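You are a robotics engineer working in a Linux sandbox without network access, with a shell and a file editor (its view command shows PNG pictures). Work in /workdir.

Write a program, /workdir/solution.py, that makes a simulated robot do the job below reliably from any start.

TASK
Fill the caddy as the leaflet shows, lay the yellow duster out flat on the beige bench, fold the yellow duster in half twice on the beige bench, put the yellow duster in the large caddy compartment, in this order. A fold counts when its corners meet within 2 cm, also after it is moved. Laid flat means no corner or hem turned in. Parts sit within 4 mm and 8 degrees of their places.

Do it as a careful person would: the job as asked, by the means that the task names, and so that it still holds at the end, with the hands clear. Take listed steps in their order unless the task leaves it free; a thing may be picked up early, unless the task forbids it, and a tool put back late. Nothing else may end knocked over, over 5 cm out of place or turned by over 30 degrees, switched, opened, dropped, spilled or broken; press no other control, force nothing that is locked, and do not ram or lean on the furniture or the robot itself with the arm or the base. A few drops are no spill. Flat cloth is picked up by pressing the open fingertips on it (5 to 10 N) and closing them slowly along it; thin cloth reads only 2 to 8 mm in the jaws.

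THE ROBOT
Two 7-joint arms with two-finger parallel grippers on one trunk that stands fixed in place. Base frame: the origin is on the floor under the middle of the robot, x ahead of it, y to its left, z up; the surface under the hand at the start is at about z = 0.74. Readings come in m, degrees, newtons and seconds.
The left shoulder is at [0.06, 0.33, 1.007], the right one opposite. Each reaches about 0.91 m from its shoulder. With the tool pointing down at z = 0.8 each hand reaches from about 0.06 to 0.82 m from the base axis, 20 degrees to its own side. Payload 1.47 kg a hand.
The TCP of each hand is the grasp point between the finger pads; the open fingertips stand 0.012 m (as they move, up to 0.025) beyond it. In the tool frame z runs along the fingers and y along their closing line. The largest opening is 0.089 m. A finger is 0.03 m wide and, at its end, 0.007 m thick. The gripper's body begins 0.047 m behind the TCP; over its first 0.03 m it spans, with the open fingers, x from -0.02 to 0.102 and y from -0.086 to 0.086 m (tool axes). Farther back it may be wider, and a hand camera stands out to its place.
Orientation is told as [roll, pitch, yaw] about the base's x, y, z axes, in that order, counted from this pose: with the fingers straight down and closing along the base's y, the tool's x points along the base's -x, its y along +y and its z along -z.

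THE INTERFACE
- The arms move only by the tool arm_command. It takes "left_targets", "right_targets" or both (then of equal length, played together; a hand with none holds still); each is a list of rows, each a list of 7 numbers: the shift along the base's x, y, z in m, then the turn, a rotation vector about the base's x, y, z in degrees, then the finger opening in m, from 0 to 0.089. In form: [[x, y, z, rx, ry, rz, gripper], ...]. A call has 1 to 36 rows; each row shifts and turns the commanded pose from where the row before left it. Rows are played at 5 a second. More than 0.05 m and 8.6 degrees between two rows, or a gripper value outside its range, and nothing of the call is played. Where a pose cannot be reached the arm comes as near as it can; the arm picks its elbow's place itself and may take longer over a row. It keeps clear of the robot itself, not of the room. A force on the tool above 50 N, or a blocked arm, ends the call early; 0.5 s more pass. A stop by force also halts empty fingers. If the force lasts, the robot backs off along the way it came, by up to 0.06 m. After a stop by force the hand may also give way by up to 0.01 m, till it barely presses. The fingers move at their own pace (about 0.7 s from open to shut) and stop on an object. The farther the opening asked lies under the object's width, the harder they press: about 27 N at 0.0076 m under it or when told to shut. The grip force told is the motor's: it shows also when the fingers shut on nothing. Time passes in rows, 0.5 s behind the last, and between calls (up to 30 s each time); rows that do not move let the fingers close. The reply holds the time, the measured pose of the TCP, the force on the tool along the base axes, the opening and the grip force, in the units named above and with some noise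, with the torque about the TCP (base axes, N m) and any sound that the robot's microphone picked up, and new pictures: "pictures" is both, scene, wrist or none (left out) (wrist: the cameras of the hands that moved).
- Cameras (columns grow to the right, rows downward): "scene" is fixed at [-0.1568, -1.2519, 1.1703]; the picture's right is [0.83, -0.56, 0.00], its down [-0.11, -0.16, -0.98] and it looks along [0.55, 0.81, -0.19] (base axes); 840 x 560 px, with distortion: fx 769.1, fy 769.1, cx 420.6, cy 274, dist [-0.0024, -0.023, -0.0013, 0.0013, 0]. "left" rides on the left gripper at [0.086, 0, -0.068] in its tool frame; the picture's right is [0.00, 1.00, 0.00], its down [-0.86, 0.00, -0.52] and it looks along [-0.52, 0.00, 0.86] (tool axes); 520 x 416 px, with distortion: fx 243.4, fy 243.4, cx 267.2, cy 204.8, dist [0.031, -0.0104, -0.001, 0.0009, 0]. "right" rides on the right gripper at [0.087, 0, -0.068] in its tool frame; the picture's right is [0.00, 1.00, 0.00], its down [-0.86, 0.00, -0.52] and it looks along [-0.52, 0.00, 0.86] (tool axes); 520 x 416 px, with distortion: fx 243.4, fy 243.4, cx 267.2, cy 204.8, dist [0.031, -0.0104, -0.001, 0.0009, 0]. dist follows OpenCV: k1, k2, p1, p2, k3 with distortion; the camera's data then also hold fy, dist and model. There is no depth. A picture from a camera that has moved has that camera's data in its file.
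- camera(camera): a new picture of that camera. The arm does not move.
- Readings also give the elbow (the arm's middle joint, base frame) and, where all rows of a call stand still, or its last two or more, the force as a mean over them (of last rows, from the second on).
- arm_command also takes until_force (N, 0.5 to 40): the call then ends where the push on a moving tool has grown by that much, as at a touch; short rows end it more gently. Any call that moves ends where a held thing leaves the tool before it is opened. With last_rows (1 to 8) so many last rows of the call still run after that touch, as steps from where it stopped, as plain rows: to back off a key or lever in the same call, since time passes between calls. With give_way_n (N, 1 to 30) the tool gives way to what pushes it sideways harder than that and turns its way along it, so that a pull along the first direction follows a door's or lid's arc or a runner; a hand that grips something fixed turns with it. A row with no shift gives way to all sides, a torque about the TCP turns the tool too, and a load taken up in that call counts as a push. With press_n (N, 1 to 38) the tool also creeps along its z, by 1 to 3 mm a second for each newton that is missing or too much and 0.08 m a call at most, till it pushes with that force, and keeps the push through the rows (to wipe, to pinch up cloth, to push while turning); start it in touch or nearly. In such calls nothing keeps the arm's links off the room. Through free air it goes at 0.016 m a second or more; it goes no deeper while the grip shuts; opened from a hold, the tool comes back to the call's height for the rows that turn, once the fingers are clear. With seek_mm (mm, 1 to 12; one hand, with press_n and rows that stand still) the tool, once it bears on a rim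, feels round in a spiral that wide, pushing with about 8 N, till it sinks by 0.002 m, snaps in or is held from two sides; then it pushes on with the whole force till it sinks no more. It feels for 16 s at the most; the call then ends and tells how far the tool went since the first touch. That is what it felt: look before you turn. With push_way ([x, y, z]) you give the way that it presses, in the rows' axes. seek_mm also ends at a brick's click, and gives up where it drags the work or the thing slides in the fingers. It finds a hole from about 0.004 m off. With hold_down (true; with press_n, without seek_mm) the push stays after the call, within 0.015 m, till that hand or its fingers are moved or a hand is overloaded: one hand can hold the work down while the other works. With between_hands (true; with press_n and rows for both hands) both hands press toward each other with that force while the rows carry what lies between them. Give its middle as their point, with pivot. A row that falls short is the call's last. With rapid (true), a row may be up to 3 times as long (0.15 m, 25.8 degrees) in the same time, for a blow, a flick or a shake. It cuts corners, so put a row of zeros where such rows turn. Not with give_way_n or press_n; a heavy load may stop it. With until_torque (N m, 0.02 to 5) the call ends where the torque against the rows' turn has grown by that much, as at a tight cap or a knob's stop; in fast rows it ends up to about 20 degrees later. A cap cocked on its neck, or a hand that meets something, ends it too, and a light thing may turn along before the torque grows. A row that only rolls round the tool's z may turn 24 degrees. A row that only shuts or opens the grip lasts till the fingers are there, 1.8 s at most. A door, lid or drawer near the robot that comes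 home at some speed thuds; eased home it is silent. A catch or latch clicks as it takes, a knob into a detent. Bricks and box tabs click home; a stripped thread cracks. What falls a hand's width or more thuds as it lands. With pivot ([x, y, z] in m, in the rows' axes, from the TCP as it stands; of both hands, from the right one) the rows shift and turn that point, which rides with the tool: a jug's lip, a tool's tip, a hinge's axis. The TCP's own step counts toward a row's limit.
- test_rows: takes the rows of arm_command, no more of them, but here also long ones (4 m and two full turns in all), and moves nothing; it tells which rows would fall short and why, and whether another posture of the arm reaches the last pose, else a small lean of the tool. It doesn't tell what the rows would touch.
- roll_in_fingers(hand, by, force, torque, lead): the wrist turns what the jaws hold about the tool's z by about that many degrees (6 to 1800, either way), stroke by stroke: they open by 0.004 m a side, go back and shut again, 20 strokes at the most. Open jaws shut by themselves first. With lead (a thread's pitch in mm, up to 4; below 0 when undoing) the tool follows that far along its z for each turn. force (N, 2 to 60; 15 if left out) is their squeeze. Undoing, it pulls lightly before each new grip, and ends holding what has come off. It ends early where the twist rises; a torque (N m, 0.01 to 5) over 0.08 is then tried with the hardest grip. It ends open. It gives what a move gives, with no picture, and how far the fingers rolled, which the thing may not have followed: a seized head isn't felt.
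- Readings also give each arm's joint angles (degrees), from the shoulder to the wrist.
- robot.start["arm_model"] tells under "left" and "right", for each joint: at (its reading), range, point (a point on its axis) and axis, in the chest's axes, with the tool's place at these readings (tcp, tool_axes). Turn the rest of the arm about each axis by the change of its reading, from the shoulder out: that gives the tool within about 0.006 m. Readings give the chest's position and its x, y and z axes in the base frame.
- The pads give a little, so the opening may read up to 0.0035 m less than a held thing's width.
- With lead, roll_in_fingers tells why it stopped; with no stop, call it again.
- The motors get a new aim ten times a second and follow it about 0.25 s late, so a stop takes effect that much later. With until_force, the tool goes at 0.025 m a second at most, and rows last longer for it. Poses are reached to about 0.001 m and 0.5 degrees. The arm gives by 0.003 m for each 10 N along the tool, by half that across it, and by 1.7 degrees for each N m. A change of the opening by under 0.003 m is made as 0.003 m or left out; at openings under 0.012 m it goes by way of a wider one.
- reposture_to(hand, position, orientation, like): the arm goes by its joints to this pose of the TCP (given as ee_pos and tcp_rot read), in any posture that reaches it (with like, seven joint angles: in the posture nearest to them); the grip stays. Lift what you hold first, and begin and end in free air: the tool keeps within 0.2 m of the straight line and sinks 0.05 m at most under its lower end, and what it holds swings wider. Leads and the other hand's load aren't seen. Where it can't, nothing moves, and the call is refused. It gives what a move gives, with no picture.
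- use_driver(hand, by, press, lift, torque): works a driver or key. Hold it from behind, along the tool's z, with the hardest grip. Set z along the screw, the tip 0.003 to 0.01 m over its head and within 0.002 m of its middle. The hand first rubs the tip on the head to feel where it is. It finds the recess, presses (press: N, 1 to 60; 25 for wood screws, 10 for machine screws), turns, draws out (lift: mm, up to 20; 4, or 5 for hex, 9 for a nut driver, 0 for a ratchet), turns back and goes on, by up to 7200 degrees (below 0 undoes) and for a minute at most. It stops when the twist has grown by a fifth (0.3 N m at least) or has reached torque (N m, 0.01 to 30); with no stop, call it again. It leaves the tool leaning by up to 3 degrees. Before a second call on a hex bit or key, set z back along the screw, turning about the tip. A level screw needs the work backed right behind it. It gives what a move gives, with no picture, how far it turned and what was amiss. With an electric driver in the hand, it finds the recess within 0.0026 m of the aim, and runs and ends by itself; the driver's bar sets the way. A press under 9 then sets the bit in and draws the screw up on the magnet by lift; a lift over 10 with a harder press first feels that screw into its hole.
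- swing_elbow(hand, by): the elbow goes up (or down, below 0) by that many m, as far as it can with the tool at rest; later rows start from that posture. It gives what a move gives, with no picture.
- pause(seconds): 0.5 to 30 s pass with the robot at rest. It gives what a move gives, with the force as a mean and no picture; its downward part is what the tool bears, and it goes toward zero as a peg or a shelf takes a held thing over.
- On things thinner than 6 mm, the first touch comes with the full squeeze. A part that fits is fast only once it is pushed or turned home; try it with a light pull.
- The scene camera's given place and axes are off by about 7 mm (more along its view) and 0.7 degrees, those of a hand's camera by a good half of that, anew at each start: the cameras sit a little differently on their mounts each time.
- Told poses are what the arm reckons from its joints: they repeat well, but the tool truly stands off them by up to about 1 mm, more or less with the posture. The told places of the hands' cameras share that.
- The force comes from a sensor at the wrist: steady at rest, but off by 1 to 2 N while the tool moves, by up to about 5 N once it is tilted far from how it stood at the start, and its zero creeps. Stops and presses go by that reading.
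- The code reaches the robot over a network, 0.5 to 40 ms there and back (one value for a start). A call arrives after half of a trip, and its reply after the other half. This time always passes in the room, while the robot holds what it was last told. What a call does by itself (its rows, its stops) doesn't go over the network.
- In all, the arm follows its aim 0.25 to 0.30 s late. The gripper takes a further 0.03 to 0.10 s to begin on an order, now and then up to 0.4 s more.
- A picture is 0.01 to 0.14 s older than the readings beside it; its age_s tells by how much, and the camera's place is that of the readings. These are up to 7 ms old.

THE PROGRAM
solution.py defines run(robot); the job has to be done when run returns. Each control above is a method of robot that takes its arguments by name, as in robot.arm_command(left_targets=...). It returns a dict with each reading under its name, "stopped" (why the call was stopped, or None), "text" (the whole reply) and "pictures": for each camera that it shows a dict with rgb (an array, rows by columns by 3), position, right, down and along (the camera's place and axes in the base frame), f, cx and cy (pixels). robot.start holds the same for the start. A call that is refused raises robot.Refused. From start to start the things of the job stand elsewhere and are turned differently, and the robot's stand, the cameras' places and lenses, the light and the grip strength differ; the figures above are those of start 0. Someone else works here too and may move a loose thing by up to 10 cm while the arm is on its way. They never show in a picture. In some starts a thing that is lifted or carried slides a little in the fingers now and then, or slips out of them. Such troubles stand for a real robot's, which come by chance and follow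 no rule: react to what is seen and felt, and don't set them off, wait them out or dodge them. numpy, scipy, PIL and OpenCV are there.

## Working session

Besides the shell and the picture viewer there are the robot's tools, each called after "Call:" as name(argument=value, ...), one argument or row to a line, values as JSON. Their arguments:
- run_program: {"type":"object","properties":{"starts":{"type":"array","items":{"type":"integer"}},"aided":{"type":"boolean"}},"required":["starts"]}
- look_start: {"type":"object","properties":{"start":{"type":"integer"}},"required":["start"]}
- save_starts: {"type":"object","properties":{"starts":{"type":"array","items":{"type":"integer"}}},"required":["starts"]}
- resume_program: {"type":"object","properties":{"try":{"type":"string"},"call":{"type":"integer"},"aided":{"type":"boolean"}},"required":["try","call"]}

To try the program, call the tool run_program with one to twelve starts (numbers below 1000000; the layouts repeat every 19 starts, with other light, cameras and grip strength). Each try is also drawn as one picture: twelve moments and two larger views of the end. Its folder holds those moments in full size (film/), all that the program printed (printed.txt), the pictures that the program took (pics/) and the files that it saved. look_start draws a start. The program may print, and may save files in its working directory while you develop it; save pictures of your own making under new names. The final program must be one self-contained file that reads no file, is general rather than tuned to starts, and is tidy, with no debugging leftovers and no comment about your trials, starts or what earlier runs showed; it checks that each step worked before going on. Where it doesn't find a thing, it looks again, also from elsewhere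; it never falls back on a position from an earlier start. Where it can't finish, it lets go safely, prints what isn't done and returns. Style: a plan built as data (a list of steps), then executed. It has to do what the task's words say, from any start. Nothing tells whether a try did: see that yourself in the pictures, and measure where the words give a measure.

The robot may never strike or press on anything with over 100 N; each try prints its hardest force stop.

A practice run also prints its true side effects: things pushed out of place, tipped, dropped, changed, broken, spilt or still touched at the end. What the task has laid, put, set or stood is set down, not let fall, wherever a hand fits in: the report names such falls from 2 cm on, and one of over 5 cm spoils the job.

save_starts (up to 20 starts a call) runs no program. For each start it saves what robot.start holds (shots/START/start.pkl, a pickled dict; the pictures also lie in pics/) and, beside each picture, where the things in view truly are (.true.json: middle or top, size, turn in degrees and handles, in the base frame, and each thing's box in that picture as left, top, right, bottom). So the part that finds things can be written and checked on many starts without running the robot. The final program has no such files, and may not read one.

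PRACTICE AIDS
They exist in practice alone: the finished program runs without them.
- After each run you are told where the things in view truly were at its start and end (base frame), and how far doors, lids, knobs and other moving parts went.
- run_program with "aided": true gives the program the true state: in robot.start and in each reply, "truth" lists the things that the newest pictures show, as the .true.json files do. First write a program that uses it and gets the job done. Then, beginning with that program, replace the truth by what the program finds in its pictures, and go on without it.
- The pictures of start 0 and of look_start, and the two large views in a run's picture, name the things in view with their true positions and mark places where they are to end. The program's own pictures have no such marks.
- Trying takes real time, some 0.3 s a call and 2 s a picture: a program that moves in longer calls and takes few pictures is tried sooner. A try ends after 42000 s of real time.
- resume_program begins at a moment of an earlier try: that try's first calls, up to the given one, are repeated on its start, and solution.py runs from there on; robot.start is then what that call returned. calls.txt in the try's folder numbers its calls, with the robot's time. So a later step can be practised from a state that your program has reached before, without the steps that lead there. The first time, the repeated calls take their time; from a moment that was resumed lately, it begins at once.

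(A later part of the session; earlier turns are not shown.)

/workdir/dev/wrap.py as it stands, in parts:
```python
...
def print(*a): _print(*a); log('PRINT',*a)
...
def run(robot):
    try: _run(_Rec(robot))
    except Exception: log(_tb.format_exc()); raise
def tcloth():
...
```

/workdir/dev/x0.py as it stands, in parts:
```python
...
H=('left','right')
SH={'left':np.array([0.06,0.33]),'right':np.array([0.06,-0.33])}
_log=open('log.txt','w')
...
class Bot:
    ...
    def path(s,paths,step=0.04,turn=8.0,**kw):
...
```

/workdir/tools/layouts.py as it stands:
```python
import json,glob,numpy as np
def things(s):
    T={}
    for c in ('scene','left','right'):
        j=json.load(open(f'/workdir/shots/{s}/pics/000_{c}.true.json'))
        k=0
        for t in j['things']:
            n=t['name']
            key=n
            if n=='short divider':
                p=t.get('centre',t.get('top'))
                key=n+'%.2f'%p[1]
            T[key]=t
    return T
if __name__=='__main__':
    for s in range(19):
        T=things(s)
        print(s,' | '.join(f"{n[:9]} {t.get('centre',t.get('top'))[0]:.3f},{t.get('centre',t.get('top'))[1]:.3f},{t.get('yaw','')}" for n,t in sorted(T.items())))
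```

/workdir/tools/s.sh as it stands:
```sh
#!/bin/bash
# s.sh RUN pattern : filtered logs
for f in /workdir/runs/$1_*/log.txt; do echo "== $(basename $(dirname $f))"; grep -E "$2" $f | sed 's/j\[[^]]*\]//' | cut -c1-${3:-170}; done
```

Call:
run_program(
  starts=[1,5,7,9,13,19],
  aided=true,
)

```text
start 1: the program crashed; ended at 78 s after 46 calls; force stops 0; side effects: duster is still touched; picture: runs/025_start1/film.png
truly, at the start (base frame, m): caddy middle [0.52, 0.41, 0.765], turned -90.0 degrees; long divider middle [0.344, 0.41, 0.765], turned -90.0 degrees; short divider middle [0.379, 0.476, 0.765], turned -90.0 degrees; short divider middle [0.379, 0.344, 0.765], turned -90.0 degrees; glass spray bottle middle [0.267, 0.348, 0.816], turned -33.0 degrees; cream cleaner bottle middle [0.355, 0.6, 0.811], turned -24.0 degrees; pink sponge middle [0.293, 0.475, 0.77], turned -78.0 degrees; yellow duster middle [0.482, -0.068, 0.754], its own corners [[0.515, 0.018, 0.741], [0.594, -0.031, 0.745], [0.425, -0.22, 0.741], [0.361, 0.004, 0.741]], 40% lying open; beige bench top [0.53, -0.28, 0.74], turned -90.0 degrees; large caddy compartment top [0.52, 0.464, 0.743], turned -90.0 degrees; leaflet middle [0.734, 0.41, 0.873], turned -90.0 degrees
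truly, at the end (base frame, m): caddy middle [0.52, 0.41, 0.765], turned -90.0 degrees; long divider middle [0.344, 0.41, 0.765], turned -90.0 degrees; short divider middle [0.379, 0.344, 0.765], turned -90.0 degrees; glass spray bottle middle [0.267, 0.348, 0.816], turned -33.0 degrees; cream cleaner bottle middle [0.355, 0.6, 0.811], turned -24.0 degrees; pink sponge middle [0.293, 0.475, 0.77], turned -78.0 degrees; yellow duster middle [0.543, -0.005, 0.741], its own corners [[0.39, 0.147, 0.741], [0.394, -0.154, 0.745], [0.687, -0.161, 0.757], [0.686, 0.14, 0.758]], 99% lying open; beige bench top [0.53, -0.28, 0.74], turned -90.0 degrees; large caddy compartment top [0.52, 0.464, 0.743], turned -90.0 degrees; leaflet middle [0.734, 0.41, 0.873], turned -90.0 degrees
Traceback (most recent call last):
  File "solution.py", line 1421, in run
    try: _run(_Rec(robot))
         ~~~~^^^^^^^^^^^^^
  File "solution.py", line 1366, in run
    F.open_out(sh)
    ~~~~~~~~~~^^^^
  File "solution.py", line 1351, in open_out
    hands.move(self.aims(stages, 0.06), step=0.012)
    ~~~~~~~~~~^^^^^^^^^^^^^^^^^^^^^^^^^^^^^^^^^^^^^
  File "solution.py", line 293, in move
    return self.play(self.plan(paths, step, spin), **options)
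                     ~~~~~~~~~^^^^^^^^^^^^^^^^^^^
  File "solution.py", line 245, in plan
    rows, state = {hand: [] for hand in paths}, {}
                                        ^^^^^
TypeError: 'NoneType' object is not iterable

start 5: the program ran to its end; ended at 379 s after 185 calls; force stops 0; side effects: none; picture: runs/025_start5/film.png
truly, at the start (base frame, m): caddy middle [0.708, 0.44, 0.765], turned -89.0 degrees; long divider middle [0.544, 0.41, 0.765], turned -90.0 degrees; short divider middle [0.579, 0.476, 0.765], turned -90.0 degrees; short divider middle [0.579, 0.344, 0.765], turned -90.0 degrees; glass spray bottle middle [0.477, 0.217, 0.816], turned 55.0 degrees; cream cleaner bottle middle [0.463, 0.535, 0.811], turned -171.0 degrees; pink sponge middle [0.485, 0.324, 0.77], turned -73.0 degrees; yellow duster middle [0.657, -0.018, 0.756], its own corners [[0.739, 0.042, 0.741], [0.768, -0.059, 0.741], [0.52, -0.044, 0.741], [0.643, 0.101, 0.741]], 40% lying open; beige bench top [0.73, -0.28, 0.74], turned -90.0 degrees; large caddy compartment top [0.708, 0.494, 0.743], turned -89.0 degrees
truly, at the end (base frame, m): caddy middle [0.708, 0.44, 0.765], turned -89.0 degrees; long divider middle [0.544, 0.41, 0.765], turned -90.0 degrees; short divider middle [0.579, 0.476, 0.765], turned -90.0 degrees; short divider middle [0.579, 0.344, 0.765], turned -90.0 degrees; glass spray bottle middle [0.477, 0.217, 0.816], turned 55.0 degrees; cream cleaner bottle middle [0.463, 0.535, 0.811], turned -171.0 degrees; pink sponge middle [0.485, 0.324, 0.77], turned -73.0 degrees; yellow duster middle [0.681, -0.002, 0.741], its own corners [[0.833, 0.154, 0.741], [0.824, -0.143, 0.762], [0.532, -0.159, 0.741], [0.527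, 0.146, 0.741]], 100% lying open; beige bench top [0.73, -0.28, 0.74], turned -90.0 degrees

start 7: the program crashed; ended at 80 s after 46 calls; force stops 0; side effects: duster is still touched; picture: runs/025_start7/film.png
truly, at the start (base frame, m): caddy middle [0.65, 0.412, 0.765], turned -89.0 degrees; long divider middle [0.494, 0.36, 0.765], turned -90.0 degrees; short divider middle [0.529, 0.426, 0.765], turned -90.0 degrees; short divider middle [0.529, 0.294, 0.765], turned -90.0 degrees; glass spray bottle middle [0.388, 0.132, 0.816], turned 117.0 degrees; cream cleaner bottle middle [0.429, 0.312, 0.811], turned -50.0 degrees; pink sponge middle [0.425, 0.469, 0.77], turned -73.0 degrees; yellow duster middle [0.572, -0.124, 0.754], its own corners [[0.629, -0.032, 0.742], [0.684, -0.114, 0.741], [0.457, -0.185, 0.741], [0.489, -0.023, 0.741]], 42% lying open; beige bench top [0.68, -0.33, 0.74], turned -90.0 degrees; large caddy compartment top [0.649, 0.466, 0.743], turned -89.0 degrees
truly, at the end (base frame, m): caddy middle [0.65, 0.412, 0.765], turned -89.0 degrees; long divider middle [0.494, 0.36, 0.765], turned -90.0 degrees; short divider middle [0.529, 0.426, 0.765], turned -90.0 degrees; short divider middle [0.529, 0.294, 0.765], turned -90.0 degrees; glass spray bottle middle [0.388, 0.132, 0.816], turned 117.0 degrees; cream cleaner bottle middle [0.429, 0.312, 0.811], turned -50.0 degrees; pink sponge middle [0.425, 0.469, 0.77], turned -73.0 degrees; yellow duster middle [0.571, -0.019, 0.745], its own corners [[0.444, 0.14, 0.755], [0.425, -0.161, 0.744], [0.648, -0.096, 0.756], [0.645, 0.097, 0.751]], 79% lying open; beige bench top [0.68, -0.33, 0.74], turned -90.0 degrees; large caddy compartment top [0.649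, 0.466, 0.743], turned -89.0 degrees; leaflet middle [0.874, 0.359, 0.873], turned -89.0 degrees
Traceback (most recent call last):
  File "solution.py", line 1421, in run
    try: _run(_Rec(robot))
         ~~~~^^^^^^^^^^^^^
  File "solution.py", line 1366, in run
    F.open_out(sh)
    ~~~~~~~~~~^^^^
  File "solution.py", line 1351, in open_out
    hands.move(self.aims(stages, 0.06), step=0.012)
    ~~~~~~~~~~^^^^^^^^^^^^^^^^^^^^^^^^^^^^^^^^^^^^^
  File "solution.py", line 293, in move
    return self.play(self.plan(paths, step, spin), **options)
                     ~~~~~~~~~^^^^^^^^^^^^^^^^^^^
  File "solution.py", line 245, in plan
    rows, state = {hand: [] for hand in paths}, {}
                                        ^^^^^
TypeError: 'NoneType' object is not iterable

start 9: the program crashed; ended at 193 s after 93 calls; force stops 0; side effects: duster is still touched; picture: runs/025_start9/film.png
truly, at the start (base frame, m): caddy middle [0.562, 0.346, 0.765], turned -89.0 degrees; long divider middle [0.394, 0.36, 0.765], turned -90.0 degrees; short divider middle [0.429, 0.426, 0.765], turned -90.0 degrees; short divider middle [0.429, 0.294, 0.765], turned -90.0 degrees; glass spray bottle middle [0.318, 0.144, 0.816], turned 154.0 degrees; cream cleaner bottle middle [0.401, 0.561, 0.811], turned 145.0 degrees; pink sponge middle [0.344, 0.295, 0.77], turned -81.0 degrees; yellow duster middle [0.504, -0.068, 0.756], its own corners [[0.578, -0.021, 0.741], [0.619, -0.115, 0.741], [0.399, -0.081, 0.741], [0.487, 0.032, 0.741]], 36% lying open; beige bench top [0.58, -0.33, 0.74], turned -90.0 degrees; large caddy compartment top [0.561, 0.4, 0.743], turned -89.0 degrees; leaflet middle [0.784, 0.344, 0.873], turned -91.0 degrees
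truly, at the end (base frame, m): caddy middle [0.562, 0.346, 0.765], turned -89.0 degrees; long divider middle [0.394, 0.36, 0.765], turned -90.0 degrees; short divider middle [0.429, 0.294, 0.765], turned -90.0 degrees; glass spray bottle middle [0.318, 0.144, 0.816], turned 154.0 degrees; yellow duster middle [0.548, -0.069, 0.742], its own corners [[0.687, -0.225, 0.759], [0.431, -0.217, 0.741], [0.435, 0.086, 0.741], [0.685, 0.076, 0.759]], 93% lying open; beige bench top [0.58, -0.33, 0.74], turned -90.0 degrees; large caddy compartment top [0.561, 0.4, 0.743], turned -89.0 degrees; leaflet middle [0.784, 0.344, 0.873], turned -91.0 degrees
Traceback (most recent call last):
  File "solution.py", line 1421, in run
    try: _run(_Rec(robot))
         ~~~~^^^^^^^^^^^^^
  File "solution.py", line 1366, in run
    F.open_out(sh)
    ~~~~~~~~~~^^^^
  File "solution.py", line 1351, in open_out
    hands.move(self.aims(stages, 0.06), step=0.012)
    ~~~~~~~~~~^^^^^^^^^^^^^^^^^^^^^^^^^^^^^^^^^^^^^
  File "solution.py", line 293, in move
    return self.play(self.plan(paths, step, spin), **options)
                     ~~~~~~~~~^^^^^^^^^^^^^^^^^^^
  File "solution.py", line 245, in plan
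    rows, state = {hand: [] for hand in paths}, {}
                                        ^^^^^
TypeError: 'NoneType' object is not iterable

start 13: the program crashed; ended at 81 s after 46 calls; force stops 0; side effects: duster is still touched; picture: runs/025_start13/film.png
truly, at the start (base frame, m): caddy middle [0.57, 0.46, 0.765], turned -90.0 degrees; long divider middle [0.394, 0.46, 0.765], turned -90.0 degrees; short divider middle [0.429, 0.526, 0.765], turned -90.0 degrees; short divider middle [0.429, 0.394, 0.765], turned -90.0 degrees; glass spray bottle middle [0.332, 0.344, 0.816], turned 164.0 degrees; cream cleaner bottle middle [0.338, 0.617, 0.811], turned -140.0 degrees; pink sponge middle [0.333, 0.425, 0.77], turned 161.0 degrees; yellow duster middle [0.463, 0.045, 0.755], its own corners [[0.538, 0.106, 0.746], [0.581, 0.005, 0.741], [0.338, 0.015, 0.741], [0.434, 0.155, 0.741]], 39% lying open; beige bench top [0.58, -0.23, 0.74], turned -90.0 degrees; large caddy compartment top [0.57, 0.514, 0.743], turned -90.0 degrees; leaflet middle [0.79, 0.447, 0.873], turned -90.0 degrees
truly, at the end (base frame, m): caddy middle [0.57, 0.46, 0.765], turned -90.0 degrees; long divider middle [0.394, 0.46, 0.765], turned -90.0 degrees; short divider middle [0.429, 0.526, 0.765], turned -90.0 degrees; short divider middle [0.429, 0.394, 0.765], turned -90.0 degrees; glass spray bottle middle [0.332, 0.344, 0.816], turned 164.0 degrees; cream cleaner bottle middle [0.338, 0.617, 0.811], turned -140.0 degrees; pink sponge middle [0.333, 0.425, 0.77], turned 161.0 degrees; yellow duster middle [0.56, 0.0, 0.742], its own corners [[0.438, 0.171, 0.741], [0.403, -0.13, 0.741], [0.633, -0.094, 0.742], [0.656, 0.121, 0.743]], 85% lying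 open; beige bench top [0.58, -0.23, 0.74], turned -90.0 degrees; large caddy compartment top [0.57, 0.514, 0.743], turned -90.0 degrees; leaflet middle [0.79, 0.447, 0.873], turned -90.0 degrees
Traceback (most recent call last):
  File "solution.py", line 1421, in run
    try: _run(_Rec(robot))
         ~~~~^^^^^^^^^^^^^
  File "solution.py", line 1366, in run
    F.open_out(sh)
    ~~~~~~~~~~^^^^
  File "solution.py", line 1351, in open_out
    hands.move(self.aims(stages, 0.06), step=0.012)
    ~~~~~~~~~~^^^^^^^^^^^^^^^^^^^^^^^^^^^^^^^^^^^^^
  File "solution.py", line 293, in move
    return self.play(self.plan(paths, step, spin), **options)
                     ~~~~~~~~~^^^^^^^^^^^^^^^^^^^
  File "solution.py", line 245, in plan
    rows, state = {hand: [] for hand in paths}, {}
                                        ^^^^^
TypeError: 'NoneType' object is not iterable

start 19: the program ran to its end; ended at 386 s after 183 calls; force stops 0; side effects: none; picture: runs/025_start19/film.png
truly, at the start (base frame, m): caddy middle [0.663, 0.255, 0.765], turned -90.0 degrees; long divider middle [0.494, 0.26, 0.765], turned -90.0 degrees; short divider middle [0.529, 0.326, 0.765], turned -90.0 degrees; short divider middle [0.529, 0.194, 0.765], turned -90.0 degrees; glass spray bottle middle [0.418, 0.305, 0.816], turned 104.0 degrees; cream cleaner bottle middle [0.545, 0.462, 0.811], turned -123.0 degrees; pink sponge middle [0.414, 0.114, 0.77], turned 27.0 degrees; yellow duster middle [0.604, -0.171, 0.756], its own corners [[0.657, -0.091, 0.742], [0.719, -0.166, 0.741], [0.494, -0.203, 0.741], [0.604, -0.07, 0.745]], 33% lying open; beige bench top [0.68, -0.43, 0.74], turned -90.0 degrees; large caddy compartment top [0.663, 0.309,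 0.743], turned -90.0 degrees
truly, at the end (base frame, m): caddy middle [0.663, 0.255, 0.765], turned -90.0 degrees; long divider middle [0.494, 0.26, 0.765], turned -90.0 degrees; short divider middle [0.529, 0.326, 0.765], turned -90.0 degrees; short divider middle [0.529, 0.194, 0.765], turned -90.0 degrees; glass spray bottle middle [0.418, 0.305, 0.816], turned 104.0 degrees; cream cleaner bottle middle [0.545, 0.462, 0.811], turned -123.0 degrees; pink sponge middle [0.414, 0.114, 0.77], turned 27.0 degrees; yellow duster middle [0.613, -0.142, 0.741], its own corners [[0.796, -0.025, 0.741], [0.727, -0.324, 0.746], [0.431, -0.256, 0.744], [0.498, 0.039, 0.741]], 100% lying open; beige bench top [0.68, -0.43, 0.74], turned -90.0 degrees; large caddy compartment top [0.663, 0.309, 0.743], turned -90.0 degrees
```

```bash
cd /workdir && sed -i 's/    except Exception: log(_tb.format_exc()); raise/    except Exception as e: log(_tb.format_exc()); print("CRASH",repr(e))/' dev/wrap.py; tools/s.sh 025 '^(SEE|VAR|PAIR|PINCH|PRINT)' 150 | sed "s/'left': //; s/'right': //"; python tools/cloth.py 6 025_start5:1,2,3,4,5,6 025_start19:1,2,3,4,5,6 025_start9:1,2; python - <<'E'
import sys; sys.path.insert(0,'/workdir/tools')
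from layouts import things
for s in (1,3,9,13,17): print(things(s).get('leaflet'))
E
```

```text
== 025_start1
SEE 0.378 True 0.042 open 0.4 top 0.792 gaps [93, 254, 233, 155, 254, 236] at [ 0.474 -0.057] z [0, 4, 0, 0]
VAR 0.04 0.004
PAIR 0.65 0.55 0.187 106 (0, 0) {(0.374,-0.014,-103), (0.427,-0.193,124)} c3:1 c2:1
PINCH [0.0028, 0.0028]
== 025_start13
SEE 0.359 True 0.0284 open 0.39 top 0.799 gaps [110, 243, 170, 115, 220, 210] at [0.473 0.07 ] z [5, 0, 0, 0]
VAR 0.05 0.004
PAIR 0.56 0.32 0.159 58 (0, 0) {(0.427,0.131,-162), (0.343,-0.005,78)} c3:2 c2:40
PINCH [0.0081, 0.0067]
== 025_start19
SEE 0.32 True 0.0268 open 0.33 top 0.788 gaps [97, 228, 173, 57, 198, 150] at [ 0.618 -0.132] z [1, 0, 0, 4]
VAR 0.04 0.004
PAIR 0.07 0.15 0.139 52 (0, 0) {(0.579,-0.108,-150), (0.493,-0.218,82)} c3:5 c2:27
PINCH [0.0041, 0.0035]
SEE 0.851 True 0.0321 open 0.84 top 0.78 gaps [299, 303, 288, 196, 369, 393] at [ 0.659 -0.142] z [0, 1, 3, 8]
VAR 0.04 0
PAIR 0.75 0.69 0.256 65 (0, 0) {(0.599,-0.007,-140), (0.490,-0.239,77)} c0:1 c1:2
PINCH [0.0016, 0.0024]
SEE 0.996 True 0.006 open 0.97 top 0.756 gaps [293, 303, 300, 290, 422, 417] at [ 0.594 -0.154] z [5, 6, 7, 0]
VAR 0.05 0.004
PAIR 0.64 0.63 0.268 82 (0, 0) {(0.483,-0.011,-101), (0.447,-0.277,82)} c3:1 c2:5
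PINCH [0.0024, 0.0027]
SEE 1.038 True 0.0047 open 1.0 top 0.746 gaps [304, 306, 303, 302, 431, 429] at [ 0.614 -0.136] z [0, 0, 0, 2]
VAR 0.04 0.004
PAIR 0.65 0.81 0.268 75 (0, 0) {(0.517,0.029,-106), (0.447,-0.230,74)} c0:3 c1:0
PINCH [0.0024, 0.0024]
SEE 1.037 True 0.0034 open 1.0 top 0.745 gaps [306, 304, 303, 302, 432, 427] at [ 0.613 -0.141] z [0, 4, 4, 0]
VAR 0.04 0
PAIR 0.69 0.67 0.271 76 (0, 0) {(0.512,0.020,-105), (0.448,-0.244,78)} c3:1 c2:3
PINCH [0.0024, 0.0035]
SEE 1.034 True 0.0032 open 1.0 top 0.747 gaps [307, 303, 300, 305, 431, 429] at [ 0.574 -0.162] z [0, 0, 0, 1]
VAR 0.05 0.004
PAIR 0.69 0.78 0.267 91 (0, 0) {(0.441,-0.031,-91), (0.446,-0.298,91)} c0:4 c1:1
PINCH [0.0057, 0.0027]
SEE 1.04 True 0.0032 open 1.0 top 0.746 gaps [307, 304, 303, 305, 432, 429] at [ 0.613 -0.142] z [0, 5, 3, 0]
== 025_start5
SEE 0.383 True 0.0264 open 0.4 top 0.792 gaps [105, 248, 190, 113, 235, 203] at [0.668 0.01 ] z [0, 0, 0, 0]
VAR 0.04 0
PAIR 0.63 0.27 0.161 52 (0, 0) {(0.630,0.082,-176), (0.530,-0.044,76)} c3:2 c2:12
PINCH [0.0025, 0.0031]
SEE 0.866 True 0.0224 open 0.85 top 0.774 gaps [302, 231, 217, 239, 321, 371] at [ 0.593 -0.003] z [8, 3, 1, 8]
VAR 0.05 0.004
PAIR 0.78 0.65 0.266 90 (180, 0) {(0.497,0.115,86), (0.499,-0.151,92)} c0:2 c1:3
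PINCH [0.0036, 0.0056]
SEE 1.03 True 0.0055 open 0.99 top 0.758 gaps [300, 292, 296, 303, 426, 416] at [ 0.682 -0.004] z [0, 17, 0, 0]
VAR 0.04 0.004
PAIR 0.6 0.6 0.265 93 (0, 0) {(0.541,0.120,-87), (0.555,-0.145,93)} c3:3 c2:2
PINCH [0.0025, 0.0025]
SEE 1.041 True 0.0037 open 1.0 top 0.754 gaps [304, 299, 300, 304, 429, 424] at [0.685 0.001] z [0, 1, 13, 6]
VAR 0.04 0
PAIR 0.82 0.46 0.27 91 (0, 0) {(0.548,0.136,-90), (0.552,-0.134,95)} c0:1 c1:3
PINCH [0.0025, 0.0025]
SEE 1.038 True 0.006 open 1.0 top 0.761 gaps [300, 294, 302, 306, 434, 415] at [ 0.621 -0.   ] z [0, 20, 0, 0]
VAR 0.05 0.004
PAIR 0.56 0.64 0.269 90 (180, 0) {(0.492,0.131,91), (0.491,-0.138,92)} c3:2 c2:2
PINCH [0.0036, 0.0028]
SEE 1.045 True 0.0046 open 1.0 top 0.75 gaps [305, 302, 300, 305, 433, 424] at [0.676 0.005] z [0, 0, 9, 7]
VAR 0.04 0.004
PAIR 0.79 0.36 0.271 90 (0, 0) {(0.541,0.143,-91), (0.541,-0.128,96)} c0:2 c1:4
PINCH [0.0025, 0.0028]
SEE 1.039 True 0.0057 open 1.0 top 0.762 gaps [298, 293, 305, 306, 434, 415] at [ 0.679 -0.001] z [0, 21, 0, 0]
== 025_start7
SEE 0.402 True 0.0399 open 0.42 top 0.797 gaps [99, 238, 165, 140, 230, 215] at [ 0.565 -0.089] z [1, 0, 0, 0]
VAR 0.04 0.004
PAIR 0.61 0.42 0.178 84 (0, 0) {(0.492,-0.045,-128), (0.474,-0.223,102)} c3:1 c2:56
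PINCH [0.0029, 0.0029]
== 025_start9
SEE 0.335 True 0.0321 open 0.36 top 0.792 gaps [103, 223, 143, 105, 189, 198] at [ 0.521 -0.046] z [0, 0, 0, 0]
VAR 0.04 0.004
PAIR 0.09 0.14 0.182 158 (180, 0) {(0.425,0.005,-164), (0.593,-0.063,111)} c1:42 c3:77
PINCH [0.0029, 0.0055]
SEE 0.481 True 0.0167 open 0.48 top 0.772 gaps [98, 299, 191, 191, 219, 287] at [ 0.663 -0.079] z [2, 0, 0, 0]
VAR 0.04 0
PAIR 0.8 0.62 0.261 98 (0, 0) {(0.601,0.039,-95), (0.639,-0.219,106)} c2:0 c1:3
PINCH [0.0024, 0.0024]
SEE 0.897 True 0.0035 open 0.88 top 0.757 gaps [242, 303, 243, 301, 390, 385] at [ 0.516 -0.069] z [2, 4, 2, 0]
VAR 0.05 0.004
PAIR 0.6 0.72 0.265 90 (0, 0) {(0.416,0.063,-93), (0.415,-0.202,89)} c3:2 c0:2
PINCH [0.004, 0.0033]
{'name': 'leaflet', 'centre': [0.734, 0.41, 0.873], 'size': [0.42, 0.193, 0.265], 'yaw': -90.0, 'tilt': 0, 'foot_top_z': [0.74, 1.005], 'box': [327, 248, 537, 409]}
{'name': 'leaflet', 'centre': [0.789, 0.489, 0.873], 'size': [0.42, 0.193, 0.265], 'yaw': -88.0, 'tilt': 0, 'foot_top_z': [0.74, 1.005], 'box': [358, 264, 537, 389]}
{'name': 'leaflet', 'centre': [0.784, 0.344, 0.873], 'size': [0.42, 0.193, 0.265], 'yaw': -91.0, 'tilt': 0, 'foot_top_z': [0.74, 1.005], 'box': [336, 263, 537, 404]}
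{'name': 'leaflet', 'centre': [0.79, 0.447, 0.873], 'size': [0.42, 0.193, 0.265], 'yaw': -90.0, 'tilt': 0, 'foot_top_z': [0.74, 1.005], 'box': [357, 246, 537, 420]}
{'name': 'leaflet', 'centre': [0.736, 0.365, 0.873], 'size': [0.42, 0.193, 0.265], 'yaw': -90.0, 'tilt': 0, 'foot_top_z': [0.74, 1.005], 'box': [325, 210, 537, 406]}
```

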